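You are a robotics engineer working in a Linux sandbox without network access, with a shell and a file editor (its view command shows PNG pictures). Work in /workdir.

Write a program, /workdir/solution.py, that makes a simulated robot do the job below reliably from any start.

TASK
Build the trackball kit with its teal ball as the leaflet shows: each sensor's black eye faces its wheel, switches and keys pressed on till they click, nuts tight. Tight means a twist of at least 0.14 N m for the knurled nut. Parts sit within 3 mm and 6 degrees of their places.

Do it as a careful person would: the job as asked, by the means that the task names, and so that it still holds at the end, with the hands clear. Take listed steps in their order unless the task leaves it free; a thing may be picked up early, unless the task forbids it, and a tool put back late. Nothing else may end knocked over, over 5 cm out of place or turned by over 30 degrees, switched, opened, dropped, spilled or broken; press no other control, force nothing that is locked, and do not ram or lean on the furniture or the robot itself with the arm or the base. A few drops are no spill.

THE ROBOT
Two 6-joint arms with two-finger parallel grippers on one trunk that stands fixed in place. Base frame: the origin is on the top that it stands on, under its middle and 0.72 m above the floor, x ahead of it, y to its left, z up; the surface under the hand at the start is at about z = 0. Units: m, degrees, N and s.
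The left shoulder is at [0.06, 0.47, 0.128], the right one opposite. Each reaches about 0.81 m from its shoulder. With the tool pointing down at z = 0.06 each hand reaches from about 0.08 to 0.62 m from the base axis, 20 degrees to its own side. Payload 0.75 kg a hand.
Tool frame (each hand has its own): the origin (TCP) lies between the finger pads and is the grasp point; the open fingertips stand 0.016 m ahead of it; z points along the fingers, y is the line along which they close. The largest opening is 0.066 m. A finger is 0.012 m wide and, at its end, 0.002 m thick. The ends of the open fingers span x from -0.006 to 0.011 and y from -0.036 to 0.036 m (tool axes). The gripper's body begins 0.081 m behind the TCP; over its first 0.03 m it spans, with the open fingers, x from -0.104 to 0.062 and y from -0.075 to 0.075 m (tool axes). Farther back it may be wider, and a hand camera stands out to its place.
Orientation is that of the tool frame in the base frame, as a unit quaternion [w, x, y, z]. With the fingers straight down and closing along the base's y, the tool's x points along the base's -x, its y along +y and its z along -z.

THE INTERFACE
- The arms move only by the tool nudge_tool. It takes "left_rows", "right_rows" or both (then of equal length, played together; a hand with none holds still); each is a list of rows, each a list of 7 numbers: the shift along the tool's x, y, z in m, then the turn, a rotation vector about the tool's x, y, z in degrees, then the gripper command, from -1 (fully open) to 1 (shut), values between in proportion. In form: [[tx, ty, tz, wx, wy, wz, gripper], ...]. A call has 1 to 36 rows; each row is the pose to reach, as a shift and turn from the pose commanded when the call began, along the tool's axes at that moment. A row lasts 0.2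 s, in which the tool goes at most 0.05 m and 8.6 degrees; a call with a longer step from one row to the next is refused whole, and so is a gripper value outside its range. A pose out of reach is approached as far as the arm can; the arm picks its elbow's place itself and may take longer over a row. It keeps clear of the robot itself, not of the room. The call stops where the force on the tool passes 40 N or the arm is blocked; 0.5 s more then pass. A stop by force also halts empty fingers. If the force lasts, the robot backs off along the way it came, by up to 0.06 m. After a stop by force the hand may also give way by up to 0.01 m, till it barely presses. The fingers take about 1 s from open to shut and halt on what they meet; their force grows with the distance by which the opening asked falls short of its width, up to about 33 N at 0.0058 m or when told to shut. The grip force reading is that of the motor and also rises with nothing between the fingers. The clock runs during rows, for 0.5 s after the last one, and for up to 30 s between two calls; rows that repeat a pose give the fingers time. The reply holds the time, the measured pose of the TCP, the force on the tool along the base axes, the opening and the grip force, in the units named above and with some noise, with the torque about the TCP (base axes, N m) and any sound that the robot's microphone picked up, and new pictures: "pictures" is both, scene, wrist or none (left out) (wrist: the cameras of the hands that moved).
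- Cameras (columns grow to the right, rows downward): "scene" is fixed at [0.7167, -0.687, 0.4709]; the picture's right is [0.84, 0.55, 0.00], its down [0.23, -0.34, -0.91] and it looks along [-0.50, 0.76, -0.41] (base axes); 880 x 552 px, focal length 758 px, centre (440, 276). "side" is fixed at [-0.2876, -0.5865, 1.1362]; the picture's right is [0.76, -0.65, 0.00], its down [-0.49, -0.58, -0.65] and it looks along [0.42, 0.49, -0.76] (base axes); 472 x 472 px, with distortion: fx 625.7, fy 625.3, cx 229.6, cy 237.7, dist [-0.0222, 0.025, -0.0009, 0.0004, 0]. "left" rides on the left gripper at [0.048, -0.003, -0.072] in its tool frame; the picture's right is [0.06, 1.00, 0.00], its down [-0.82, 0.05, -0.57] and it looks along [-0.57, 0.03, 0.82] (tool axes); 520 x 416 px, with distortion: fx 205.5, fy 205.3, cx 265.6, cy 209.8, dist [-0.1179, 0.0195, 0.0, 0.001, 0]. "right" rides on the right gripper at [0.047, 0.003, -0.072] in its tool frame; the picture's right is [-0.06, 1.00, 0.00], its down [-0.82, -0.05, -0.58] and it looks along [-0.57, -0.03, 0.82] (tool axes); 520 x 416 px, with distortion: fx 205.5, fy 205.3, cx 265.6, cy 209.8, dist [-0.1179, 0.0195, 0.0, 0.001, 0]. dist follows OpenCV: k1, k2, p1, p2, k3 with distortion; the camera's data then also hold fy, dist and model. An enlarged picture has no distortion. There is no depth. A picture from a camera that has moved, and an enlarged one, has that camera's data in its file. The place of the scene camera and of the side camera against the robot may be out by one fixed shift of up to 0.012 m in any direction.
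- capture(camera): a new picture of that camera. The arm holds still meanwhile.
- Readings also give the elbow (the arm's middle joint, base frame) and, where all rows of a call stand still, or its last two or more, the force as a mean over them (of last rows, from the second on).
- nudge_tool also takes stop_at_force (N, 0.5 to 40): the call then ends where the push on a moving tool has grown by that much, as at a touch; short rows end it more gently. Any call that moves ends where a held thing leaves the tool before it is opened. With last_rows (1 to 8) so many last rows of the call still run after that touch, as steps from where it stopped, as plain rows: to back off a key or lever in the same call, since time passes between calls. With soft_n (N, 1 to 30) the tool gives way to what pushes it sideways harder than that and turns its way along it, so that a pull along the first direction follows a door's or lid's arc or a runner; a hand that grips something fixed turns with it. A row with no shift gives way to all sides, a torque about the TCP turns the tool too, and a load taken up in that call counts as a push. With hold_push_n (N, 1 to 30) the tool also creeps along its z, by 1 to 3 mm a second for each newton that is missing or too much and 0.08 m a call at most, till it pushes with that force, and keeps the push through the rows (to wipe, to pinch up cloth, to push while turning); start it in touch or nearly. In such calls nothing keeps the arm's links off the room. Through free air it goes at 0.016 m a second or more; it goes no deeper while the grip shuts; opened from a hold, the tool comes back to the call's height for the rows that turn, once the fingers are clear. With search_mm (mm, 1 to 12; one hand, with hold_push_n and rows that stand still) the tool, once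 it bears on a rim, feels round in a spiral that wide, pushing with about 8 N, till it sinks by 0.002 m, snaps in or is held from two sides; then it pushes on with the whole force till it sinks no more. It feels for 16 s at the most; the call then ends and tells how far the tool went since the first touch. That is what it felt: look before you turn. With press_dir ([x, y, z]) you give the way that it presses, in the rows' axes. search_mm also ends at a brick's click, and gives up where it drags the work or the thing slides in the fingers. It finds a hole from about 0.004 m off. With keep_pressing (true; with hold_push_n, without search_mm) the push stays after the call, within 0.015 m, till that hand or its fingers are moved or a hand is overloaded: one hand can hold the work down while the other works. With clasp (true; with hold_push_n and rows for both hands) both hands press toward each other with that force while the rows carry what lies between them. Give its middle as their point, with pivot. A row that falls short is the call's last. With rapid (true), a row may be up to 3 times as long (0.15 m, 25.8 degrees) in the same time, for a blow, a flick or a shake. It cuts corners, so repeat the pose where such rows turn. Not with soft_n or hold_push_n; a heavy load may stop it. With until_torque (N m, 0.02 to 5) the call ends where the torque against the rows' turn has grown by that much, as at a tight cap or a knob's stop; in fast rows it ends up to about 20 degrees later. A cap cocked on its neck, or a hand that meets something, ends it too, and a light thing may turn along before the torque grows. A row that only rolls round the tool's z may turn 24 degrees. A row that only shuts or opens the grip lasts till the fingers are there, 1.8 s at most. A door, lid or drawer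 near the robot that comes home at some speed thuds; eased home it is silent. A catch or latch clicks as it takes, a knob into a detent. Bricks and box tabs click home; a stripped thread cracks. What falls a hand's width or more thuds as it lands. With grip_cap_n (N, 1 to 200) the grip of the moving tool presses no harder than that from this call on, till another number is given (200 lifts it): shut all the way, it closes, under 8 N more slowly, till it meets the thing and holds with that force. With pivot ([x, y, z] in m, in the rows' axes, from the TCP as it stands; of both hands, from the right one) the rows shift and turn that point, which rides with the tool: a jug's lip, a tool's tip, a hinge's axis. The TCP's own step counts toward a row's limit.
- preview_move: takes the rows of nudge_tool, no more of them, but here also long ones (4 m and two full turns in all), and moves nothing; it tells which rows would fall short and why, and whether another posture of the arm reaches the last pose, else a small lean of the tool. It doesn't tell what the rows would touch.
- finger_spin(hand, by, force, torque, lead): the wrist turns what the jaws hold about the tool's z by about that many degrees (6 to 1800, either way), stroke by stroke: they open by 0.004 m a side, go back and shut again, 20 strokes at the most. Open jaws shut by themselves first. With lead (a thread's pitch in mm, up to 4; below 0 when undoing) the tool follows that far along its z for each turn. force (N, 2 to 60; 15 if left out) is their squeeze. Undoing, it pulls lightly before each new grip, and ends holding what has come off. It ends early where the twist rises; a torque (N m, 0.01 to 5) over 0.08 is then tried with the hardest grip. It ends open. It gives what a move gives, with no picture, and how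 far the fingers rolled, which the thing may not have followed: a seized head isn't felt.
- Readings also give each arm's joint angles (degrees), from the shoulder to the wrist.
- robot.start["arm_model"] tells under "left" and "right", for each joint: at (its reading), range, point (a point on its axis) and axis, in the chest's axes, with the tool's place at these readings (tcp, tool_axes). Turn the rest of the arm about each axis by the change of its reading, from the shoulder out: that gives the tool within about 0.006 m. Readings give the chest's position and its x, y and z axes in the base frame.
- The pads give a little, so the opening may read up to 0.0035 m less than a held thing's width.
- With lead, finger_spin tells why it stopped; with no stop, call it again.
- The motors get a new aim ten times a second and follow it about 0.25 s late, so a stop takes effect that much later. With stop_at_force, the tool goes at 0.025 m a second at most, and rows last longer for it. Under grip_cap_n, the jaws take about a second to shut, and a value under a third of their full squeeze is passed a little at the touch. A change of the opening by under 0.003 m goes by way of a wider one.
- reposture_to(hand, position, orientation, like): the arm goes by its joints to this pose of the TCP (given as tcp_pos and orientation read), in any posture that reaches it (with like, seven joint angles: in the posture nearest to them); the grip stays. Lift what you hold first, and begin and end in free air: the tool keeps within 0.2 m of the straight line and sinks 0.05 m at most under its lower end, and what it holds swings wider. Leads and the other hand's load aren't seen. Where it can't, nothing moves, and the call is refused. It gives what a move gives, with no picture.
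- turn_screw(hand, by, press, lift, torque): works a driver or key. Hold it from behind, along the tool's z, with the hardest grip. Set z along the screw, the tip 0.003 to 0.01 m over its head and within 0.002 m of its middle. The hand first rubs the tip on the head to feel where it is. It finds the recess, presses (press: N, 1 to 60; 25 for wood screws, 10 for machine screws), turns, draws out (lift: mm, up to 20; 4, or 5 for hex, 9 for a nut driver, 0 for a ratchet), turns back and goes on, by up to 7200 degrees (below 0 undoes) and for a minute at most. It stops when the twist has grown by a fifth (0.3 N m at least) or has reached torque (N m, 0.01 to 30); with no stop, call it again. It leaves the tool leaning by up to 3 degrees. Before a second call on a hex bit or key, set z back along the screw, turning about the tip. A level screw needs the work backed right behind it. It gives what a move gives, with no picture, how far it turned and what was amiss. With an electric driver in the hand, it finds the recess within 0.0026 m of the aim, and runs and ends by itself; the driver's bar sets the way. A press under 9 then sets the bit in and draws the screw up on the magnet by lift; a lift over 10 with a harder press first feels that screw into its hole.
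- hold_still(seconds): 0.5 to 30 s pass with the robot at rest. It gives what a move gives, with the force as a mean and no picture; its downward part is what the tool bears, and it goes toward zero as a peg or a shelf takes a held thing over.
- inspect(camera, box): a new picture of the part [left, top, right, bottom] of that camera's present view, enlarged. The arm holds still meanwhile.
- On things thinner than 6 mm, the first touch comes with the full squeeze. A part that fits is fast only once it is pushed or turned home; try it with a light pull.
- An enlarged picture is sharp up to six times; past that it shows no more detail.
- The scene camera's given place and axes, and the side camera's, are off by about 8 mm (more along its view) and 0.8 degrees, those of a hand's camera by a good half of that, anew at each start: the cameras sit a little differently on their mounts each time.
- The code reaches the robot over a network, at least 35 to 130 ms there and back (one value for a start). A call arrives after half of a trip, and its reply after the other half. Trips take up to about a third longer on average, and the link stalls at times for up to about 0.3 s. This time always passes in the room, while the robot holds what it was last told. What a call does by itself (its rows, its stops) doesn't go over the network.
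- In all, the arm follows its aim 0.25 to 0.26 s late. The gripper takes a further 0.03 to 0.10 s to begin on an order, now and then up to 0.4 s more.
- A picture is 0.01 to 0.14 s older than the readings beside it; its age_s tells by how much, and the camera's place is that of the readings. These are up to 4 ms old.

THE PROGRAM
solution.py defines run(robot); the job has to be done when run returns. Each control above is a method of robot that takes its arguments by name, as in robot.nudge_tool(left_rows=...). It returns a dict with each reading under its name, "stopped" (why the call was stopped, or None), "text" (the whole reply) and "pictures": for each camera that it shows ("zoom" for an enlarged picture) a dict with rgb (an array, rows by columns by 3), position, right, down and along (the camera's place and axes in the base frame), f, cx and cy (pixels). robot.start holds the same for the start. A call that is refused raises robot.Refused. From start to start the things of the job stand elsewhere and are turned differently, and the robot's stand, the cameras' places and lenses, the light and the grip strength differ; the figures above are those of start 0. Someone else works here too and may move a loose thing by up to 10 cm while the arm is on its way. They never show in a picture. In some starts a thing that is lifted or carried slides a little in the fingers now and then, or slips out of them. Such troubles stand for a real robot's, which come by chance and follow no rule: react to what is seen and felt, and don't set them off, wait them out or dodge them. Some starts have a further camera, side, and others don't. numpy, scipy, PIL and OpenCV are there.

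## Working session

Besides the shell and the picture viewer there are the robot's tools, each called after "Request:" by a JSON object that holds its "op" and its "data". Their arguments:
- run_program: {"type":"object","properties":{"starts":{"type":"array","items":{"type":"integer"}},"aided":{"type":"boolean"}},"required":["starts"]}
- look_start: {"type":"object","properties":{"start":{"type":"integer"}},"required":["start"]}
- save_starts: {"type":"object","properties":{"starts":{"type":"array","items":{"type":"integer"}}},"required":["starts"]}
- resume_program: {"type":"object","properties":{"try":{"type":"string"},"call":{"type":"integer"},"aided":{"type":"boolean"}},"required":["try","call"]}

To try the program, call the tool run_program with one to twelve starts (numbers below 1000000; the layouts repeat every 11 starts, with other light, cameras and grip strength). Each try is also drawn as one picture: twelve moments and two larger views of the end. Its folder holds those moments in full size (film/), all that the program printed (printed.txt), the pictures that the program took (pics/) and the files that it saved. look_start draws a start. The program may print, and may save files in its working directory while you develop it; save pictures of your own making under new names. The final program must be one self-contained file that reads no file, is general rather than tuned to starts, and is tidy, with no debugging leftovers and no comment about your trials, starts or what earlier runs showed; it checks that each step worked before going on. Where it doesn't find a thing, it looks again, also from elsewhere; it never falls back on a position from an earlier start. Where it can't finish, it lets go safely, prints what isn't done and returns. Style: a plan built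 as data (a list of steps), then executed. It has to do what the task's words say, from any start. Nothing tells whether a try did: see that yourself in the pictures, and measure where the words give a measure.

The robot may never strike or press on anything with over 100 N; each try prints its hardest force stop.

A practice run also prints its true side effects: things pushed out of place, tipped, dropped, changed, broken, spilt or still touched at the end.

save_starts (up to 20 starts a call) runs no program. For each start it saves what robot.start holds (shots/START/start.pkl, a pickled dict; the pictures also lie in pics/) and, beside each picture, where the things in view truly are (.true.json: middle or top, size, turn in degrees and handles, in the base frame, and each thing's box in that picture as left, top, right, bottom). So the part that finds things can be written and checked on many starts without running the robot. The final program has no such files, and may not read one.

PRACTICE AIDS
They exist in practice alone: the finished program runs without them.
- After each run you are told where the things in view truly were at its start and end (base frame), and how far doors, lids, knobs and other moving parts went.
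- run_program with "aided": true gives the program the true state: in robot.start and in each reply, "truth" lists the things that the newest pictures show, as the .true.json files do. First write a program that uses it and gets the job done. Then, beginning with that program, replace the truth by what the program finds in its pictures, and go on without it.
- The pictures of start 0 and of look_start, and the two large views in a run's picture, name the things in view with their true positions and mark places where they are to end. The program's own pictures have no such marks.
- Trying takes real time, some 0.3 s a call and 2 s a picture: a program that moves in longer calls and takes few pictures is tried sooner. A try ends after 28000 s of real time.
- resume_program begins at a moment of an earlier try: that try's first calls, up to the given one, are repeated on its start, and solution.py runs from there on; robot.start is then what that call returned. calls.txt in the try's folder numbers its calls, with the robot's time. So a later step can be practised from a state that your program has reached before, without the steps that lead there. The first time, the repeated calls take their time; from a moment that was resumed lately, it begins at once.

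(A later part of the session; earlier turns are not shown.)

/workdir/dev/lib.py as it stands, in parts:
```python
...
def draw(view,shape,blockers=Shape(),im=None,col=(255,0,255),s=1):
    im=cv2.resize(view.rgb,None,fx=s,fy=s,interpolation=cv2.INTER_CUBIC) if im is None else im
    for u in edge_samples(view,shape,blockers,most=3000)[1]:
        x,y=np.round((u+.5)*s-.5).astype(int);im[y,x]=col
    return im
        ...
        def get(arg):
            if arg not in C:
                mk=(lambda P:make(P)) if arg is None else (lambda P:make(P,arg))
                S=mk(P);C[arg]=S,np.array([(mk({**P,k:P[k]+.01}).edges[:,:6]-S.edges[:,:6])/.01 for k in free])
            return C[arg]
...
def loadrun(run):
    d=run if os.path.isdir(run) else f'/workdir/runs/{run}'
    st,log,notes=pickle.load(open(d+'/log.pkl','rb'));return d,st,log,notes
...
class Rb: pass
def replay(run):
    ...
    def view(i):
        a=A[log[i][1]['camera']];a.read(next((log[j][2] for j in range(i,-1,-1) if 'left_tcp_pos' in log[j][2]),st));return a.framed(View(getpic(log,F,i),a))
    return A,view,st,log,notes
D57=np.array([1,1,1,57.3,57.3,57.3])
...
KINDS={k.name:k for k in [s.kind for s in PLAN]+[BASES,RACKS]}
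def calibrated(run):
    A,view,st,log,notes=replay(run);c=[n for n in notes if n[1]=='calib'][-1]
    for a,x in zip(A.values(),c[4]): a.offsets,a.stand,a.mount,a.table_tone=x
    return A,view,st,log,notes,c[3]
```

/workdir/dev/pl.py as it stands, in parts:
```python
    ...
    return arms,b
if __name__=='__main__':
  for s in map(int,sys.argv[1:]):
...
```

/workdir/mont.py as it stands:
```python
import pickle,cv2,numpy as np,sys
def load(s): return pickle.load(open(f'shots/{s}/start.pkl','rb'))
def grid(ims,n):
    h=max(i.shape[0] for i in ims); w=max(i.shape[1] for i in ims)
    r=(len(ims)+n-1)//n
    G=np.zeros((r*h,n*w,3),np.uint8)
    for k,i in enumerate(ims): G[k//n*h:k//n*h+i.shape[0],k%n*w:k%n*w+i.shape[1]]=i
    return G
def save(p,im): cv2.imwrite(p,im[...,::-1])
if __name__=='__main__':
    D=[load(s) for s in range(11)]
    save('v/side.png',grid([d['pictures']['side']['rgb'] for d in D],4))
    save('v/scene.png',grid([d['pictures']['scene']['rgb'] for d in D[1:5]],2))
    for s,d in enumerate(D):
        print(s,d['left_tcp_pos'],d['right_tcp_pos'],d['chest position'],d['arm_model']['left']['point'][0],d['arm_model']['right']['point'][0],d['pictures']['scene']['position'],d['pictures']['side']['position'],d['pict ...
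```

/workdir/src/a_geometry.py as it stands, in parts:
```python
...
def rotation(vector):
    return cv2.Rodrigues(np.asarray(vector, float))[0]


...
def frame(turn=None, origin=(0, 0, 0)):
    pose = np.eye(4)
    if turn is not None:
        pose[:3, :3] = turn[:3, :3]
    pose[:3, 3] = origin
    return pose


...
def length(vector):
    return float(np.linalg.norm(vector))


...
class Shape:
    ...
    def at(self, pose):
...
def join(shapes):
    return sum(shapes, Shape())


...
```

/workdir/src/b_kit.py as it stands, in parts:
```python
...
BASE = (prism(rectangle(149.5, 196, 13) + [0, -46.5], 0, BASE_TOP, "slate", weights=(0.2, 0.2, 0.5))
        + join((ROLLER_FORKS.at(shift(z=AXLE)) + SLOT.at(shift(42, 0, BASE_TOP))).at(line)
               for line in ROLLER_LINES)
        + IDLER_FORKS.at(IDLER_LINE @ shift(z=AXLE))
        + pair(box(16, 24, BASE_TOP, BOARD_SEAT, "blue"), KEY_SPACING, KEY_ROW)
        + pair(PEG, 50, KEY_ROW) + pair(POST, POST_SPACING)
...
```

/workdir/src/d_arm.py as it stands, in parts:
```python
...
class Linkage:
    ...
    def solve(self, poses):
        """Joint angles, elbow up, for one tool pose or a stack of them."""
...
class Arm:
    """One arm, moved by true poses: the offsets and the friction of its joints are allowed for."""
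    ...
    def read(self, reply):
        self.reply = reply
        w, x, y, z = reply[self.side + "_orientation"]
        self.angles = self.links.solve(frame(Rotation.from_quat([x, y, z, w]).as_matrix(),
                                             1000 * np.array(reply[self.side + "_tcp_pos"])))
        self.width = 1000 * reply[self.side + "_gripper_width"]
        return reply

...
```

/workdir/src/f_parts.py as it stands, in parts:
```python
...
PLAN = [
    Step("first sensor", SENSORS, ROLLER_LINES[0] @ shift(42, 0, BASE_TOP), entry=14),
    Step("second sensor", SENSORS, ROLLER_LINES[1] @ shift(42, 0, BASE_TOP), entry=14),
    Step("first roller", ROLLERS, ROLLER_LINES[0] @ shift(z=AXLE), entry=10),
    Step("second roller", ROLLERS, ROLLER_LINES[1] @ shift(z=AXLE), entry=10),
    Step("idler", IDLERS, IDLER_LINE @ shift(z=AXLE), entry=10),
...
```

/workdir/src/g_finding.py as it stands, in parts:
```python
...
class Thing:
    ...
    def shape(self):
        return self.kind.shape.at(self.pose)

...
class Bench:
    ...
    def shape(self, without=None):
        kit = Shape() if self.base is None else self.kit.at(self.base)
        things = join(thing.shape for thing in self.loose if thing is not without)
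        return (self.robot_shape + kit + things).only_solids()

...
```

```bash
cd /workdir; cat > dev/lg.py <<'E'
from lib import *
np.set_printoptions(precision=1)
def f(x): return ' '.join(f'{v:.1f}' for v in np.ravel(x))
def show(run,only=None,kinds=None):
    d,st,log,notes=loadrun(run);cur='';last=''
    for n in notes:
        k=n[1]
        if k=='route': cur=n[2]
        if only and not any(o in cur for o in only): continue
        if kinds and k not in kinds: continue
        if k=='route': s=f'\n== {n[2]} {n[3]} c{n[4]:.0f} w{n[5]} g{f(n[6])} {"" if n[7] else "RELAY "+f(n[9][:2,3])}'
        elif k=='measure': s=f'meas {n[3]:.2f} z{n[4][2,3]:.1f} [{f(n[5]*D57)}]'
        elif k=='grasp': s=f'grasp [{f(n[2]*D57)}]'
        elif k=='shut': s=f'shut {n[2]:.1f}'
        elif k=='load': s=f'load {n[3]:.2f} [{f(n[5]*D57)}]'
        elif k=='kit': s=f'kit {n[2]:.2f} [{f(n[4]*D57)}]'
        elif k=='sink': s=f'{"sink " if last!=k else ""}p{n[2]:.0f}({f(n[3][:3])})'
        elif k=='press': s=f'press {n[2]} {f(n[3][:3,3])} {"CLICK" if "click" in n[4] else ""} F{f(log[n[0]-1][2][[q for q in log[n[0]-1][1] if "rows" in q][0][:-4]+"force"])}'
        elif k=='seated': s=f'SEATED [{f(n[3]*D57)}]'
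        elif k=='spin': s='spin '+n[2].split('left_tcp')[0][:330].replace('\n',' ')+f(n[3][:3,3])
        elif k in('setback','cpu','info'): s=f'{k.upper()} {n[2:]}'
        else: continue
        print((s if k=='sink' and last==k else f'{s} @{n[0]}' if k in('route','setback','load','measure') else s),end='; ');last=k
    print()
if __name__=='__main__': show(sys.argv[1],sys.argv[2].split(',') if len(sys.argv)>2 and sys.argv[2] else None,sys.argv[3].split(',') if len(sys.argv)>3 else None)
E
python dev/lg.py 016_start101; python dev/lg.py 016_start102 'red switch'
```

```text
== first sensor left c8 w18 g7.0 7.0  @176; meas 0.68 z-1.0 [-0.3 0.9 -1.1 -0.3 -0.2 0.3] @179; meas 0.65 z-0.7 [0.6 -0.1 0.4 -0.2 -0.2 0.1] @181; meas 0.66 z-1.0 [-0.1 0.1 -0.3 0.0 0.1 -0.1] @186; grasp [0.4 -0.0 -0.3 0.3 0.4 -0.1]; shut 16.7; load 0.76 [0.0 0.1 -0.7 -0.1 -0.4 -0.2] @194; kit 0.78 [-0.2 0.0 0.4 -0.0 -0.0 0.0]; load 0.75 [-0.0 0.0 -0.7 0.1 -0.5 -0.2] @198; kit 0.72 [0.0 -0.1 0.2 -0.0 0.1 -0.1]; sink p0(0.3 0.4 10.1); p0(-0.1 0.8 3.9); p0(-0.1 0.3 -0.0); p2(0.3 -0.2 -0.0); p4(0.7 -0.3 -0.1); p6(0.8 -0.2 -0.1); load 0.73 [0.0 0.2 -0.7 -0.2 -0.5 -0.4] @206; kit 0.71 [0.5 0.2 -0.4 0.0 0.0 0.2]; kit 0.74 [-0.1 -0.1 -0.4 0.0 -0.1 0.1]; meas 0.67 z14.3 [0.4 -0.0 0.1 -0.2 -0.1 -0.3] @213; SEATED [0.0 0.4 0.1 0.1 -0.2 -0.3]; 
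== second sensor left c3 w18 g7.0 7.0  @213; meas 0.61 z-1.7 [0.9 -0.4 -1.9 -2.3 -0.4 0.3] @217; meas 0.69 z-1.6 [0.5 -0.3 0.2 -0.4 -0.2 0.0] @219; meas 0.68 z-1.4 [-0.2 0.2 0.2 -0.1 -0.0 0.1] @223; grasp [0.2 -0.8 0.6 0.5 -0.4 0.3]; shut 16.9; load 0.68 [2.3 -0.2 0.1 0.8 3.8 0.6] @228; kit 0.80 [0.5 0.5 0.0 -0.2 0.2 0.1]; load 0.73 [0.4 0.1 -0.1 -0.0 -0.5 0.6] @231; kit 0.79 [-0.2 0.3 -0.1 -0.1 0.1 -0.0]; sink p0(0.5 1.0 15.8); p0(0.7 0.5 13.5); p0(1.0 0.2 11.9); p0(0.2 -0.1 10.0); p0(0.5 0.6 8.2); p0(0.4 0.5 5.9); p0(0.6 0.5 3.8); p0(0.5 0.6 1.8); p2(0.6 0.6 1.0); p4(0.6 0.4 0.9); p6(0.7 0.1 0.8); load 0.68 [0.5 -0.0 0.1 0.3 -0.1 0.4] @244; kit 0.80 [0.5 0.2 0.3 0.0 -0.0 0.0]; kit 0.79 [0.5 -0.1 0.0 0.0 -0.2 0.0]; meas 0.69 z14.5 [-0.3 0.4 0.5 0.2 -0.4 -0.2] @251; SEATED [-0.3 -0.3 0.5 0.4 0.2 -0.2]; 
== first roller left c4 w12 g7.0 7.0  @251; meas 0.60 z30.4 [-0.2 -0.0 -2.4 -0.2 -0.1 0.1] @254; meas 0.64 z30.2 [0.3 -0.1 -0.2 0.0 -0.0 -0.0] @256; meas 0.67 z30.3 [0.1 -0.0 0.1 0.0 0.0 0.0] @262; grasp [-0.1 -0.2 -0.1 -0.8 -0.5 -0.2]; shut 10.5; load 0.74 [-0.2 0.1 -1.1 0.0 1.2 -0.3] @267; kit 0.64 [-0.0 -0.4 0.9 -0.2 0.1 -0.1]; load 0.73 [-0.2 0.1 -1.2 0.1 1.2 -0.2] @270; kit 0.62 [-0.1 0.1 -0.2 -0.1 0.0 0.0]; sink p0(1.2 -0.3 9.3); p0(-1.0 0.0 4.0); p0(1.0 -0.3 2.5); p0(-0.0 0.4 -0.2); p2(0.3 -0.6 -0.4); p4(0.3 -0.7 -0.5); p6(0.3 -0.5 -1.3); load 0.65 [-0.2 0.1 -1.4 0.1 -0.4 -0.2] @279; kit 0.62 [0.1 0.0 -0.3 0.0 0.1 0.1]; kit 0.66 [-0.0 -0.2 0.2 0.3 -0.1 0.0]; meas 0.56 z34.0 [0.0 -0.5 -1.0 -0.2 -2.4 -0.1] @286; SEATED [0.5 0.1 -1.0 2.4 -0.1 -0.1]; 
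== second roller left c4 w12 g7.0 4.5  @286; meas 0.61 z30.3 [-0.7 0.6 -2.2 -0.1 -0.1 0.4] @289; meas 0.61 z30.2 [0.1 0.5 -0.1 0.1 0.0 -0.1] @291; meas 0.67 z30.1 [0.4 0.0 -0.0 0.0 0.0 0.0] @297; grasp [0.2 0.7 -0.3 -0.6 -0.8 -0.3]; shut 10.8; load 0.73 [-2.0 0.1 -2.3 0.3 1.0 0.1] @302; kit 0.66 [-0.4 -0.2 0.3 -0.1 0.2 0.1]; load 0.72 [-2.0 0.1 -2.3 0.3 1.0 0.1] @306; kit 0.67 [0.7 0.4 0.4 -0.1 0.0 -0.0]; sink p0(0.2 -0.7 10.9); p2(-0.2 -0.5 10.2); p4(0.2 -0.7 10.2); p6(0.2 -0.6 10.1); load 0.73 [-2.0 0.1 -2.2 0.4 0.9 0.1] @312; kit 0.67 [-0.2 -0.2 -0.3 -0.1 0.0 0.1]; load 0.71 [-2.0 0.2 -2.3 1.0 1.0 0.1] @316; kit 0.68 [-0.3 -0.2 -0.2 0.0 0.0 0.0]; sink p0(0.7 0.3 13.2); p2(-0.6 -0.4 12.6); p2(0.7 -0.2 10.3); p4(0.7 -0.2 10.3); p6(0.8 -0.3 10.3); load 0.73 [-2.0 0.2 -2.3 1.3 0.9 0.1] @323; kit 0.68 [0.2 -0.1 -0.2 -0.1 -0.1 0.0]; load 0.73 [-2.0 0.1 -2.2 1.7 0.9 0.0] @331; kit 0.67 [-0.0 0.2 0.0 -0.1 -0.0 0.1]; sink p0(0.5 -1.2 12.5); p0(-0.0 -0.2 10.6); p0(-0.1 0.2 7.4); p0(-0.1 -0.7 5.9); p0(-0.5 -0.8 4.6); p0(-0.9 -0.7 2.4); p0(-0.1 0.0 -0.5); p2(-0.1 -0.1 -1.0); p4(-0.1 -0.1 -1.0); p6(-0.1 -0.1 -1.0); load 0.68 [-2.0 0.2 -2.3 1.9 0.8 0.0] @343; kit 0.66 [0.2 0.1 -0.2 -0.0 -0.1 0.1]; kit 0.68 [-0.0 -0.5 -0.2 0.1 -0.0 -0.0]; meas 0.64 z33.5 [-0.4 0.1 -0.8 0.1 0.0 0.1] @350; SEATED [-0.1 -0.4 -0.8 -0.0 0.1 0.1]; 
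== idler left c3 w12 g7.0 7.0  @350; meas 0.73 z30.0 [-1.4 1.4 -2.9 0.7 0.0 0.4] @353; meas 0.75 z30.1 [0.3 -0.0 0.1 0.1 -0.0 -0.2] @355; meas 0.75 z30.1 [0.4 0.2 -0.0 0.1 0.0 -0.1] @361; grasp [-1.1 -0.6 0.2 -0.7 -0.4 0.2]; shut 10.5; load 0.76 [-1.0 0.1 -1.9 -0.4 0.1 -0.1] @366; kit 0.66 [-0.3 0.9 0.2 0.2 -0.2 -0.0]; load 0.77 [-1.0 0.1 -1.9 -0.8 0.1 -0.1] @369; kit 0.68 [0.1 0.0 -0.0 -0.0 -0.0 0.0]; sink p0(1.2 1.2 10.9); p0(0.1 0.5 7.7); p0(-0.1 0.5 5.1); p0(0.1 0.5 2.5); p0(0.3 -0.2 0.3); p0(0.1 0.3 -1.4); p2(0.2 0.4 -1.3); p4(0.2 0.1 -1.5); p6(0.3 0.0 -1.5); load 0.62 [-0.8 0.1 -2.3 -1.0 0.4 -0.1] @380; kit 0.66 [0.1 0.1 -0.2 -0.1 0.0 0.0]; kit 0.67 [-0.1 -0.0 -0.0 0.0 -0.0 -0.1]; meas 0.78 z33.6 [-0.3 0.6 -0.6 0.8 0.0 -0.0] @387; SEATED [-0.6 -0.4 -0.6 -0.0 0.8 -0.0]; 
== switch board right c2 w14 g7.0 7.0  @387; meas 0.65 z-1.9 [-0.7 -0.7 -2.3 -0.2 0.0 0.2] @392; meas 0.64 z-1.4 [-0.2 -0.4 0.6 -0.2 0.1 -0.0] @394; meas 0.63 z-1.5 [-0.0 -0.7 -0.2 -0.1 0.1 -0.0] @397; grasp [1.8 1.3 0.6 0.0 -0.5 0.2]; shut 13.0; load 0.79 [-0.9 -0.0 -1.4 -0.4 -0.4 0.0] @402; kit 0.63 [-0.2 -1.0 -0.1 -0.1 0.1 0.1]; load 0.81 [-0.9 -0.0 -1.5 -0.4 -0.2 0.1] @408; kit 0.64 [0.2 0.3 0.5 -0.1 0.1 -0.2]; sink p0(0.0 0.1 9.9); p0(-0.3 -0.3 7.5); p0(-0.2 -0.1 4.5); p0(-0.0 0.3 2.5); p0(-0.2 -0.4 0.7); p2(-0.2 -0.4 0.6); p4(-0.2 -0.2 0.3); p6(-0.2 -0.2 0.3); load 0.79 [-0.7 -0.1 -1.7 -0.2 0.3 0.1] @418; kit 0.64 [-0.0 0.1 -0.5 0.0 0.1 -0.0]; kit 0.65 [-0.3 -0.3 -0.5 -0.1 -0.3 0.2]; meas 0.68 z19.8 [0.2 -0.0 0.9 0.0 0.1 -0.2] @425; SEATED [0.0 0.2 0.9 -0.2 0.0 -0.2]; 
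== red switch right c2 w14 g7.0 7.0  @425; meas 0.80 z-0.8 [0.1 -0.0 -0.9 2.2 0.7 0.1] @428; meas 0.79 z-1.0 [-0.2 0.3 -0.2 0.8 0.0 0.0] @430; meas 0.74 z-1.2 [0.0 0.1 -0.3 0.4 0.0 -0.0] @435; grasp [-0.3 0.0 -0.1 -0.7 -0.5 0.1]; shut 12.8; load 0.73 [-0.8 -0.4 -0.2 0.8 1.6 0.4] @441; kit 0.67 [0.0 0.5 -0.1 -0.1 -0.1 -0.3]; load 0.72 [-0.9 -0.4 -0.2 0.9 1.2 0.5] @445; kit 0.67 [0.2 0.2 0.4 0.0 -0.0 0.0]; sink p0(-0.7 -0.9 8.0); p0(-0.6 -1.1 5.7); p0(-0.5 -1.1 3.3); p0(-0.3 -0.4 2.0); p2(-0.2 -0.2 1.8); p4(-0.3 -0.4 1.1); p6(-0.3 -0.4 0.9); load 0.70 [-1.4 -0.2 0.4 0.2 0.7 0.2] @454; kit 0.66 [-0.5 -0.7 0.1 -0.1 -0.2 0.1]; press 6 259.7 20.2 21.1  F1.8 4.2 12.1; press 11 259.6 20.2 21.1  F3.4 8.0 18.2; press 16 259.6 20.2 21.0  F-0.8 -0.4 19.1; press 21 259.7 20.1 20.2  F2.2 4.2 25.6; press 26 259.4 20.4 19.2  F4.9 13.4 31.0; press 31 259.4 20.2 18.8  F-0.6 -1.8 32.6; press 36 259.7 20.1 18.9  F-2.5 -5.5 -1.3; kit 0.66 [0.1 -0.6 -0.2 0.0 0.2 0.2]; meas 0.74 z24.9 [0.3 -1.6 4.2 -0.7 -1.2 -0.3] @468; SEATED [1.6 0.3 4.2 1.2 -0.7 -0.3]; 
== yellow switch right c2 w14 g7.0 7.0  @468; meas 0.76 z-1.9 [0.2 -0.4 -2.1 0.5 0.7 0.2] @471; meas 0.78 z-0.7 [0.1 -0.0 1.2 -0.1 -2.6 -0.4] @473; meas 0.79 z-1.0 [-0.1 -0.1 -0.3 -0.3 0.1 -0.1] @478; grasp [-0.2 0.2 -0.8 0.6 2.8 -0.2]; shut 12.5; load 0.72 [-1.0 -0.5 -0.6 1.6 -1.7 1.0] @484; kit 0.67 [0.3 0.3 0.4 0.3 0.1 -0.1]; load 0.73 [-1.0 -0.5 -0.7 1.7 -2.1 1.0] @490; kit 0.65 [-0.1 -0.3 -0.0 -0.1 0.0 -0.1]; sink p0(0.1 0.1 7.8); p0(0.5 -0.7 4.1); p0(0.5 -0.2 2.2); p0(0.4 0.2 1.3); p2(0.4 0.3 1.3); p4(0.4 0.4 1.3); p6(0.4 0.4 1.2); load 0.73 [-1.3 -0.7 -0.2 2.3 -2.4 0.4] @499; kit 0.65 [0.1 0.1 0.1 -0.3 -0.0 -0.0]; press 6 258.8 -35.7 21.6  F0.3 2.6 16.7; press 11 258.8 -35.6 21.6  F-2.0 -3.7 17.1; press 16 258.7 -35.6 21.5  F-1.1 0.0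 24.2; press 21 258.7 -35.6 21.4  F-0.2 2.2 27.6; press 26 258.5 -35.5 21.2  F-0.9 0.8 29.3; press 31 258.4 -35.6 20.0  F-0.5 1.4 33.5; press 36 258.5 -35.8 19.2  F-4.5 -7.2 36.4; CPU (51.92346426,); 

== red switch left c7 w14 g7.0 7.0  @406; meas 0.76 z-2.3 [0.8 -0.1 -2.4 -0.7 2.0 -0.5] @411; meas 0.62 z-2.3 [-0.1 0.4 0.1 0.2 0.5 -0.0] @413; meas 0.51 z-1.2 [-0.8 -0.0 1.1 0.8 0.4 0.8] @417; grasp [-0.4 -0.2 -0.7 -0.9 -0.9 -0.0]; shut 12.8; load 0.69 [-0.3 0.4 -1.6 -1.1 -0.3 -0.4] @423; kit 0.65 [0.3 1.2 0.6 0.1 0.1 0.0]; load 0.72 [-0.9 0.5 -1.3 -1.6 -1.9 -0.4] @428; kit 0.67 [0.3 -0.2 0.1 -0.1 -0.1 0.0]; sink p0(0.2 0.3 6.8); p0(0.4 -0.2 3.7); p0(0.9 0.4 2.0); p2(0.6 0.0 1.4); p4(0.4 -0.1 1.0); p6(0.4 -0.1 1.0); load 0.70 [-0.5 0.4 -1.7 -1.3 -1.3 -0.4] @436; kit 0.64 [-0.0 0.0 -0.3 0.0 0.2 0.0]; press 6 254.8 27.3 22.6  F-1.7 2.1 12.4; press 11 254.7 27.3 22.5  F-0.7 -1.5 17.6; press 16 254.6 27.4 22.5  F2.2 -5.0 20.1; press 21 254.7 27.6 22.3  F1.9 -8.2 25.9; press 26 254.8 27.7 22.1  F-1.5 -3.7 27.8; press 31 255.1 28.0 22.0  F0.2 -5.4 31.8; press 36 255.2 28.1 21.9  F1.4 -6.5 33.5; CPU (55.856998755999996,); 
```

View /workdir/runs/016_start101/film.png

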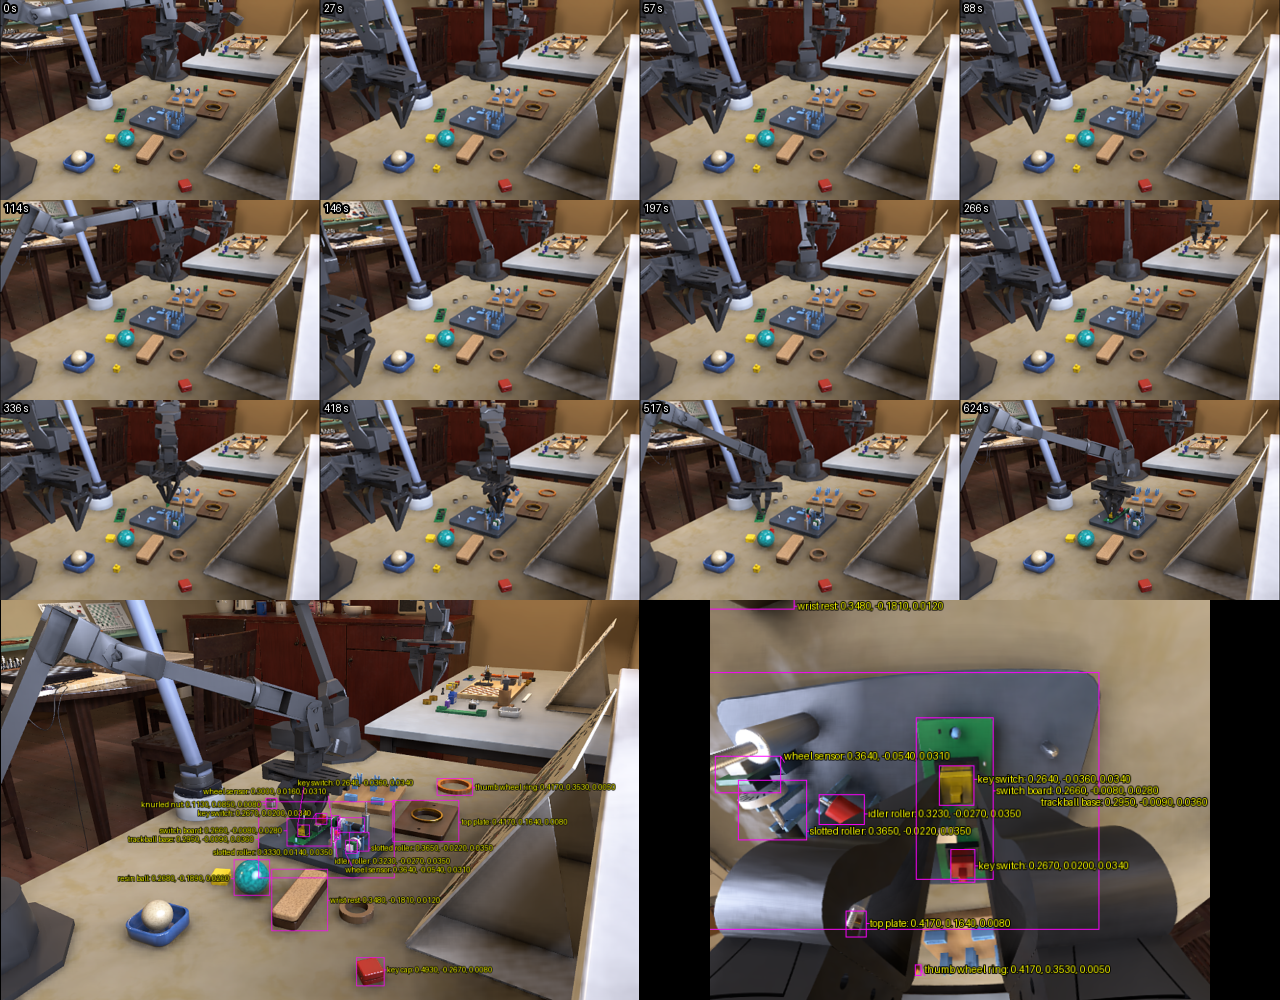

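```bash
cd /workdir; cat > dev/t4.py <<'E'
from lib import *
import re
for run in sys.argv[1:]:
    d,st,log,notes=loadrun(run);keys=set()
    for i,l in enumerate(log):
        t=[x for x in l[2]['text'].split('\n') if not re.match(r'\s*(left_|right_|time|chest)',x)]
        keys|=set(l[2])
        if l[0]!='inspect' and (len(t)>1 or l[2]['stopped'] or i<2): print(i,l[0],t,l[2]['stopped'])
    print(keys,sum(l[0]=='inspect' for l in log))
E
python dev/t4.py 016_start101 016_start102 | cut -c1-420 | head -40; ls -l --time-style=full-iso runs/016_start101/pics | awk '{print $7,$9}' | grep png | sed -n '1~12p'; cat shots/0/pics/*.true.json | python -c "
import sys,re,json,glob
S={}
for f in glob.glob('shots/0/pics/*.true.json'):
    for t in json.load(open(f))['things']: S[t['name']]=t['size']
print(S)"
```

```text
0 nudge_tool ["left joints allow a turn about the tool's z of: [280.0, -70.0]"] None
1 nudge_tool ["right joints allow a turn about the tool's z of: [70.0, -280.0]"] None
451 nudge_tool ["right joints allow a turn about the tool's z of: [190.0, -150.0]", 'heard: snap'] None
461 nudge_tool ["right joints allow a turn about the tool's z of: [190.0, -150.0]", 'stops so far: 1, the hardest at 40 N', 'stopped in row 2 (right hand): the force on the tool passed its limit at 40 N (the readings are from after the stop); the commanded pose is now the measured one'] stopped in row 2 (right hand): the force on the tool passed its limit at 40 N (the readings are from after the stop); the commanded 
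462 nudge_tool ["right joints allow a turn about the tool's z of: [190.0, -150.0]", 'stops so far: 1, the hardest at 40 N'] None
463 nudge_tool ["right joints allow a turn about the tool's z of: [190.0, -150.0]", 'stops so far: 1, the hardest at 40 N'] None
464 nudge_tool ["right joints allow a turn about the tool's z of: [190.0, -150.0]", 'stops so far: 1, the hardest at 40 N'] None
465 nudge_tool ["right joints allow a turn about the tool's z of: [190.0, -150.0]", 'stops so far: 1, the hardest at 40 N'] None
468 nudge_tool ["right joints allow a turn about the tool's z of: [190.0, -150.0]", 'stops so far: 1, the hardest at 40 N'] None
469 nudge_tool ["right joints allow a turn about the tool's z of: [150.0, -190.0]", 'stops so far: 1, the hardest at 40 N'] None
471 nudge_tool ["right joints allow a turn about the tool's z of: [150.0, -190.0]", 'stops so far: 1, the hardest at 40 N'] None
473 nudge_tool ["right joints allow a turn about the tool's z of: [150.0, -190.0]", 'stops so far: 1, the hardest at 40 N'] None
474 nudge_tool ["right joints allow a turn about the tool's z of: [150.0, -190.0]", 'stops so far: 1, the hardest at 40 N'] None
475 nudge_tool ["right joints allow a turn about the tool's z of: [150.0, -190.0]", 'stops so far: 1, the hardest at 40 N'] None
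476 nudge_tool ["right joints allow a turn about the tool's z of: [150.0, -190.0]", 'stops so far: 1, the hardest at 40 N'] None
478 nudge_tool ["right joints allow a turn about the tool's z of: [150.0, -190.0]", 'stops so far: 1, the hardest at 40 N'] None
479 nudge_tool ["right joints allow a turn about the tool's z of: [150.0, -190.0]", 'stops so far: 1, the hardest at 40 N'] None
480 nudge_tool ["right joints allow a turn about the tool's z of: [150.0, -190.0]", 'stops so far: 1, the hardest at 40 N'] None
481 nudge_tool ["right joints allow a turn about the tool's z of: [150.0, -190.0]", 'stops so far: 1, the hardest at 40 N'] None
482 nudge_tool ["right joints allow a turn about the tool's z of: [190.0, -150.0]", 'stops so far: 1, the hardest at 40 N'] None
485 nudge_tool ["right joints allow a turn about the tool's z of: [190.0, -150.0]", 'stops so far: 1, the hardest at 40 N'] None
486 nudge_tool ["right joints allow a turn about the tool's z of: [190.0, -150.0]", 'stops so far: 1, the hardest at 40 N'] None
487 nudge_tool ["right joints allow a turn about the tool's z of: [190.0, -150.0]", 'stops so far: 1, the hardest at 40 N'] None
488 nudge_tool ["right joints allow a turn about the tool's z of: [190.0, -150.0]", 'stops so far: 1, the hardest at 40 N'] None
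491 nudge_tool ["right joints allow a turn about the tool's z of: [190.0, -150.0]", 'stops so far: 1, the hardest at 40 N'] None
492 nudge_tool ["right joints allow a turn about the tool's z of: [190.0, -150.0]", 'stops so far: 1, the hardest at 40 N'] None
493 nudge_tool ["right joints allow a turn about the tool's z of: [190.0, -150.0]", 'stops so far: 1, the hardest at 40 N'] None
494 nudge_tool ["right joints allow a turn about the tool's z of: [190.0, -150.0]", 'heard: snap', 'stops so far: 1, the hardest at 40 N'] None
495 nudge_tool ["right joints allow a turn about the tool's z of: [190.0, -150.0]", 'stops so far: 1, the hardest at 40 N'] None
496 nudge_tool ["right joints allow a turn about the tool's z of: [190.0, -150.0]", 'stops so far: 1, the hardest at 40 N'] None
497 nudge_tool ["right joints allow a turn about the tool's z of: [190.0, -150.0]", 'stops so far: 1, the hardest at 40 N'] None
500 nudge_tool ["right joints allow a turn about the tool's z of: [190.0, -150.0]", 'stops so far: 1, the hardest at 40 N'] None
501 nudge_tool ["right joints allow a turn about the tool's z of: [190.0, -150.0]", 'stops so far: 1, the hardest at 40 N'] None
502 nudge_tool ["right joints allow a turn about the tool's z of: [190.0, -150.0]", 'stops so far: 1, the hardest at 40 N'] None
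503 nudge_tool ["right joints allow a turn about the tool's z of: [190.0, -150.0]", 'stops so far: 1, the hardest at 40 N'] None
504 nudge_tool ["right joints allow a turn about the tool's z of: [190.0, -150.0]", 'stops so far: 1, the hardest at 40 N'] None
505 nudge_tool ["right joints allow a turn about the tool's z of: [190.0, -150.0]", 'stops so far: 1, the hardest at 40 N'] None
506 nudge_tool ["right joints allow a turn about the tool's z of: [190.0, -150.0]", 'stops so far: 1, the hardest at 40 N'] None
{'3.98 times; it has an f, cx and cy of its own', '3.40 times; it has an f, cx and cy of its own', '3.44 times; it has an f, cx and cy of its own', '4.96 times; it has an f, cx and cy of its own', '1.71 times; it has an f, cx and cy of its own', '3.08 times; it has an f, cx and cy of its own', '2.24 times; it has an f, cx and cy of its own', '2.37 times; it has an f, cx and cy of its own', '4.33 times; it has an f, c
0 nudge_tool ["left joints allow a turn about the tool's z of: [280.0, -60.0]"] None
00:00:00.000000000 000_left.png
00:00:00.000000000 022_zoom.png
00:00:00.000000000 044_zoom.png
00:00:00.000000000 081_zoom.png
00:00:00.000000000 110_zoom.png
00:00:00.000000000 128_zoom.png
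00:00:00.000000000 152_zoom.png
00:00:00.000000000 173_zoom.png
00:00:00.000000000 196_zoom.png
00:00:00.000000000 237_zoom.png
00:00:00.000000000 278_zoom.png
00:00:00.000000000 320_zoom.png
00:00:00.000000000 354_zoom.png
00:00:00.000000000 405_zoom.png
00:00:00.000000000 444_zoom.png
00:00:00.000000000 487_zoom.png
00:00:00.000000000 535_zoom.png
{'trackball base': [0.15, 0.197, 0.071], 'slotted roller': [0.046, 0.022, 0.022], 'idler roller': [0.027, 0.012, 0.012], 'wheel sensor': [0.015, 0.018, 0.029], 'top plate': [0.142, 0.094, 0.015], 'thumb wheel ring': [0.076, 0.076, 0.009], 'resin ball': [0.052, 0.052, 0.052], 'switch board': [0.112, 0.034, 0.015], 'wrist rest': [0.12, 0.038, 0.024], 'knurled nut': [0.022, 0.022, 0.015], 'key switch': [0.014, 0.014, 0.021], 'key cap': [0.026, 0.026, 0.015]}
```

```bash
cd /workdir; cat > dev/t4.py <<'E'
from lib import *
for run in sys.argv[1:]:
    d,st,log,notes=loadrun(run)
    print(run,len(log),sum(l[0]=='inspect' for l in log),[(i,l[2].get('heard'),(l[2]['stopped'] or '')[:70]) for i,l in enumerate(log) if 'heard' in l[2]['text'] or l[2]['stopped']])
E
python dev/t4.py 016_start101 016_start102; cat > dev/pv.py <<'E'
from lib import *
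# pv.py run call call ... : pictures with the fit noted right after them
run=sys.argv[1];A,view,st,log,notes,base=calibrated(run);ims=[]
for c in map(int,sys.argv[2:]):
    v=view(c-1);im=v.rgb.copy()
    for n in notes:
        if n[0]==c and n[1] in('measure','load'): draw(v,KINDS[n[2]].shape.at(n[4]),im=im)
        if n[0]==c and n[1]=='kit': draw(v,(BASE+join(s.kind.shape.at(s.seat) for s in PLAN[:n[5]])).at(n[3]),im=im)
    cv2.putText(im,str(c),(2,16),0,.6,(255,255,255),2);ims.append(im)
save('v/a.png',grid(ims,3 if len(ims)!=4 else 2))
E
python dev/pv.py 016_start101 199 312 313 409 455 468; python dev/lg.py 016_start102 '' route,sink,seated,grasp | cut -c1-500
```

```text
016_start101 507 191 [(451, 'snap', ''), (461, None, 'stopped in row 2 (right hand): the force on the tool passed its limit '), (494, 'snap', '')]
016_start102 444 174 [(432, 'snap', '')]

== first sensor right c3 w18 g7.0 7.0  @177; grasp [-0.0 0.1 -0.1 -0.5 0.3 0.0]; sink p0(-0.5 -0.8 14.6); p0(0.3 -0.3 13.1); p0(1.0 0.4 11.5); p2(0.8 0.4 11.2); p2(-0.2 -0.6 6.1); p2(-0.3 -0.1 1.3); p4(-0.2 -0.2 0.5); p6(-0.2 -0.1 0.4); SEATED [0.6 -0.3 0.8 0.1 -0.0 0.1]; 
== second sensor left c2 w18 g7.0 7.0  @218; grasp [1.8 0.1 -0.0 0.2 -0.2 -0.1]; sink p0(1.2 1.1 14.3); p0(0.2 0.7 10.9); p0(-0.5 0.2 7.1); p0(-0.4 0.3 2.7); p0(-0.1 0.4 0.1); p2(0.3 -0.2 -0.0); p4(0.4 -0.2 -0.2); p6(0.4 -0.3 -0.3); SEATED [0.5 0.2 0.3 3.7 -0.4 -0.1]; 
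== first roller left c3 w12 g7.0 7.0  @258; grasp [0.2 0.4 -0.6 -0.2 -0.3 -0.2]; sink p0(0.7 0.9 8.3); p2(0.3 0.8 7.9); p2(0.1 0.4 6.2); p2(-0.3 0.5 -0.5); p4(0.1 -0.0 -1.0); p6(0.1 -0.0 -1.0); SEATED [-0.1 0.2 -0.9 -1.8 -0.3 -0.2]; 
== second roller left c4 w12 g7.0 4.5  @292; grasp [1.1 1.0 0.1 -0.3 -0.7 0.0]; sink p0(-0.3 -0.0 12.2); p0(-0.3 0.4 10.2); p0(-0.1 0.5 7.4); p0(-0.1 -0.3 4.6); p0(0.1 0.2 1.4); p0(-0.0 -0.1 -0.2); p2(-0.0 -0.2 -0.2); p4(0.1 -0.3 -0.4); p6(0.1 -0.3 -0.4); SEATED [0.3 0.1 -0.5 -0.4 1.3 -0.3]; 
== idler left c3 w12 g7.0 7.0  @331; grasp [-0.6 -0.8 0.2 -1.2 0.2 0.2]; sink p0(0.5 -0.7 10.8); p0(0.7 -0.8 6.8); p0(-0.2 0.7 1.9); p0(0.6 -0.2 -1.0); p2(0.6 -0.3 -1.1); p4(0.6 -0.6 -1.1); p6(0.4 -0.6 -1.0); SEATED [0.6 0.1 -1.3 1.5 1.2 -0.2]; 
== switch board right c3 w12 g7.0 7.0  @367; grasp [-0.0 0.2 -0.6 -0.3 -0.1 0.1]; sink p0(-0.2 0.6 10.9); p0(0.7 -0.5 8.4); p0(-0.4 0.0 4.8); p0(-0.5 -0.7 1.9); p2(-0.3 -0.4 1.3); p4(0.1 0.2 0.8); p6(0.1 0.2 0.8); SEATED [-0.1 0.0 1.0 -0.8 0.0 0.1]; 
== red switch left c7 w14 g7.0 7.0  @406; grasp [-0.4 -0.2 -0.7 -0.9 -0.9 -0.0]; sink p0(0.2 0.3 6.8); p0(0.4 -0.2 3.7); p0(0.9 0.4 2.0); p2(0.6 0.0 1.4); p4(0.4 -0.1 1.0); p6(0.4 -0.1 1.0); 
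```

View /workdir/v/a.png

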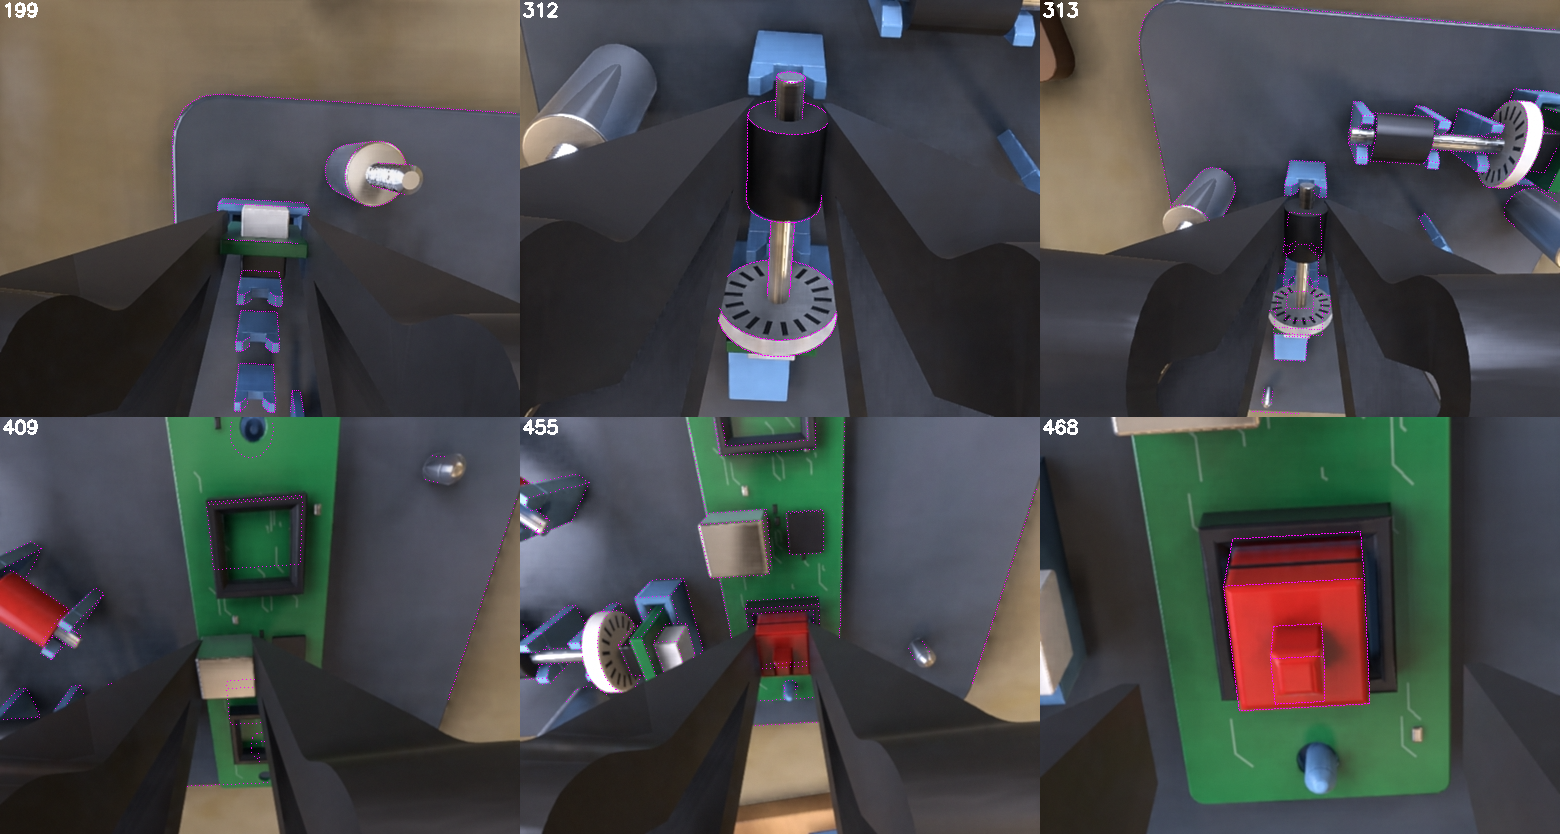

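```bash
cd /workdir; cat > dev/t5.py <<'E'
from lib import *
def seq(run,side):
    d,st,log,notes=loadrun(run);r=Rb();r.start=st;a=Arm(r,side);cmd=a.pose;out=[]
    contact={n[0]-1 for n in notes if n[1]=='press' or n[1]=='sink' and (n[2]>0 or n[3][2]<10)}
    for i,(nm,kw,rep) in enumerate(log):
        if side+'_rows' not in kw:
            if 'left_tcp_pos' in rep: a.read(rep)
            continue
        q0=a.angles;P=[cmd]+[cmd@frame(rotation(np.radians(r[3:6])),np.array(r[:3])*1e3) for r in kw[side+'_rows']];a.read(rep);cmd=a.pose if rep['stopped'] else P[-1]
        out.append((i,q0,P,a.angles,i in contact,kw[side+'_rows'][-1][6]))
    return a,out
if __name__=='__main__':
    a,S=seq('016_start101','left');g0=None
    for i,q0,P,q1,c,g in S:
        if 254<i<345 and len(P)==2 and not c:
            A0,A1=a.links.solve(P[0]),a.links.solve(P[1])
            print(i,'step %.1f'%length(P[1][:3,3]-P[0][:3,3]),'lead0',np.degrees(A0-q0)[1:5],'aim',np.degrees(A1-q0)[1:5],'moved',np.degrees(q1-q0)[1:5],'G' if g!=g0 else '')
        g0=g
E
python dev/t5.py
```

```text
256 step 13.4 lead0 [ 0.08 -0.01  0.11 -0.1 ] aim [ 1.59  1.18 -0.14 -2.29] moved [ 1.1   0.73 -0.47 -2.14] 
257 step 5.6 lead0 [ 0.49  0.45  0.33 -0.15] aim [ 1.16  0.87  0.79 -1.04] moved [ 0.55  0.77  0.56 -1.37] 
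258 step 3.4 lead0 [0.61 0.1  0.22 0.33] aim [ 0.91  0.47 -0.22 -0.54] moved [ 0.25  0.33 -0.29 -0.67] 
259 step 2.4 lead0 [0.66 0.14 0.07 0.13] aim [ 0.92  0.39  0.27 -0.46] moved [ 0.18  0.4  -0.03 -0.81] 
260 step 1.2 lead0 [ 0.74 -0.01  0.31  0.35] aim [ 0.83  0.17  0.37 -0.1 ] moved [ 0.27  0.02 -0.18 -0.28] 
262 step 2.7 lead0 [0.56 0.15 0.55 0.18] aim [ 0.93  0.32  0.11 -0.29] moved [ 0.33  0.2   0.16 -0.55] 
263 step 0.0 lead0 [ 0.59  0.12 -0.06  0.26] aim [ 0.59  0.12 -0.06  0.26] moved [0.07 0.07 0.05 0.2 ] G
280 step 14.0 lead0 [ 0.72  0.79  0.14 -0.25] aim [-0.08 -0.25  0.32  0.14] moved [ 0.19 -0.38 -0.09  0.33] 
281 step 0.0 lead0 [-0.27  0.14  0.41 -0.19] aim [-0.27  0.14  0.41 -0.19] moved [ 0.03 -0.07  0.    0.03] G
286 step 0.0 lead0 [-1.04  0.87  0.36 -0.56] aim [-1.04  0.87  0.36 -0.56] moved [-0.21  0.39  0.09 -0.32] 
291 step 12.5 lead0 [ 0.19 -0.09  0.52  0.12] aim [ 1.66  1.08  0.12 -2.05] moved [ 0.74  0.97  0.1  -1.85] 
292 step 5.2 lead0 [ 0.92  0.11  0.03 -0.2 ] aim [ 1.48  0.69  0.04 -1.5 ] moved [ 1.04  0.26 -0.01 -1.3 ] 
293 step 3.3 lead0 [ 0.45  0.43  0.05 -0.2 ] aim [ 0.98  0.58  0.   -0.51] moved [ 0.08  0.53 -0.   -0.61] 
294 step 2.5 lead0 [0.9  0.05 0.   0.1 ] aim [ 1.08  0.38  0.51 -0.66] moved [ 0.27  0.28 -0.02 -0.55] 
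295 step 2.0 lead0 [ 0.81  0.1   0.53 -0.11] aim [ 1.02  0.29  0.08 -0.61] moved [ 0.33  0.17 -0.06 -0.73] 
297 step 2.8 lead0 [0.69 0.12 0.14 0.12] aim [ 1.06  0.34 -0.04 -0.48] moved [ 0.26  0.35 -0.33 -0.68] 
298 step 0.0 lead0 [ 0.8  -0.02  0.29  0.2 ] aim [ 0.8  -0.02  0.29  0.2 ] moved [ 0.25  0.07 -0.16  0.17] G
304 step 9.8 lead0 [-0.39  0.28  0.33 -0.24] aim [ 0.42  0.69  0.66 -0.62] moved [ 0.45  0.18  0.34 -0.3 ] 
307 step 4.5 lead0 [-0.03  0.51  0.32 -0.32] aim [ 0.24  0.73 -0.34 -0.79] moved [ 0.21  0.12 -0.4  -0.57] 
317 step 13.5 lead0 [-0.87 -0.26  0.19  0.1 ] aim [ 0.13  0.53  0.57 -1.1 ] moved [ 0.11  0.05  0.15 -0.61] 
326 step 10.7 lead0 [-0.75  0.06  0.15 -0.28] aim [ 0.09  0.59  0.63 -0.91] moved [ 0.02 -0.03 -0.05 -0.56] 
327 step 2.8 lead0 [ 0.07  0.63  0.67 -0.35] aim [0.14 0.76 0.83 0.1 ] moved [0.1  0.27 0.27 0.07] 
328 step 3.1 lead0 [0.04 0.49 0.56 0.03] aim [ 0.15  0.76 -0.01 -0.74] moved [ 0.07  0.16 -0.35 -0.31] 
329 step 2.1 lead0 [ 0.08  0.6   0.34 -0.43] aim [ 0.15  0.74  0.95 -0.59] moved [ 0.11  0.08  0.32 -0.26] 
332 step 2.6 lead0 [ 0.04  0.66  0.63 -0.33] aim [ 0.17  0.87  0.33 -0.49] moved [ 0.18  0.02  0.   -0.2 ] 
333 step 1.9 lead0 [-0.01  0.85  0.33 -0.29] aim [ 0.17  0.86  0.2  -0.23] moved [-0.04  0.44  0.04 -0.24] 
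344 step 17.0 lead0 [ 0.8   0.88  0.28 -0.42] aim [-0.56  0.16  0.42 -0.13] moved [-0.05  0.01  0.1   0.1 ] 
```

```bash
cd /workdir; cat dev/e6.py dev/e7.py
```

```text
def run(robot):
    A={h:Arm(robot,h) for h in('left','right')}
    aim={}
    for h,sg in (('left',1),('right',-1)):
        a=A[h];a.move(shift(400,sg*220,150)@spin(z=-sg*50)@DOWN);aim[h]=a.angles+a.lead
    def send(paths):
        kw={}
        for h in A:
            a=A[h];s=inverse(a.links.pose(aim[h]));rows=[]
            for q in paths[h]:
                d=s@a.links.pose(q);rows.append([*map(float,d[:3,3]/1000),*map(float,np.degrees(rotvec(d))),-1.0])
            kw[h+'_rows']=rows;aim[h]=paths[h][-1]
        r=robot.nudge_tool(**kw)
        for a in A.values(): a.read(r)
    send({h:[A[h].angles.copy()] for h in A})
    E=np.radians(np.eye(6))
    for j,st,n in ((4,.1,7),(3,.12,7),(0,.1,7),(2,.12,7),(1,.14,7),(5,.25,5)):
        q0={h:aim[h].copy() for h in A}
        for k in list(range(1,n+1))+list(range(n-1,-n-1,-1))+list(range(-n+1,n-1)):
            g={h:q0[h]+E[j]*st*k for h in A}
            d=E[1]*.4 if j!=1 else E[2]*.4+E[0]*.2
            send({'left':[g['left'],g['left']],'right':[g['right']+d,g['right']]})
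            robot.note('st',j,k*st,{h:np.degrees(A[h].angles-q0[h]) for h in A})
        send({h:[q0[h]] for h in A})

def run(robot):
    A={h:Arm(robot,h) for h in('left','right')}
    cmd={h:a.pose for h,a in A.items()}
    def go(T,n,ease=False):
        kw={}
        for h,a in A.items():
            t=np.arange(1,n+1)/n
            if ease: t=(1-np.cos(np.pi*t))/2
            steps=inverse(cmd[h])@a.links.between(cmd[h],T[h],t)
            kw[h+'_rows']=[np.r_[s[:3,3]/1000,np.degrees(rotvec(s)),-1].tolist() for s in steps];cmd[h]=T[h]
        r=robot.nudge_tool(**kw)
        for a in A.values(): a.read(r)
    P=lambda z:{'left':shift(400,130,z)@spin(z=-45)@DOWN,'right':shift(400,-130,z)@spin(z=45)@DOWN}
    go(P(170),20)
    for rep in range(2):
      for n,d,e in ((1,3,0),(4,3,0),(10,3,0),(6,3,1),(1,1,0),(3,6,0)):
        go(P(170),6)
        for k in range(1,12):
            T=P(165-d*k);go(T,n,e)
            robot.note('d',(n,d,e),rep,{h:np.r_[(inverse(T[h])@a.pose)[:3,3],np.degrees(a.angles-a.links.solve(T[h]))] for h,a in A.items()})
```

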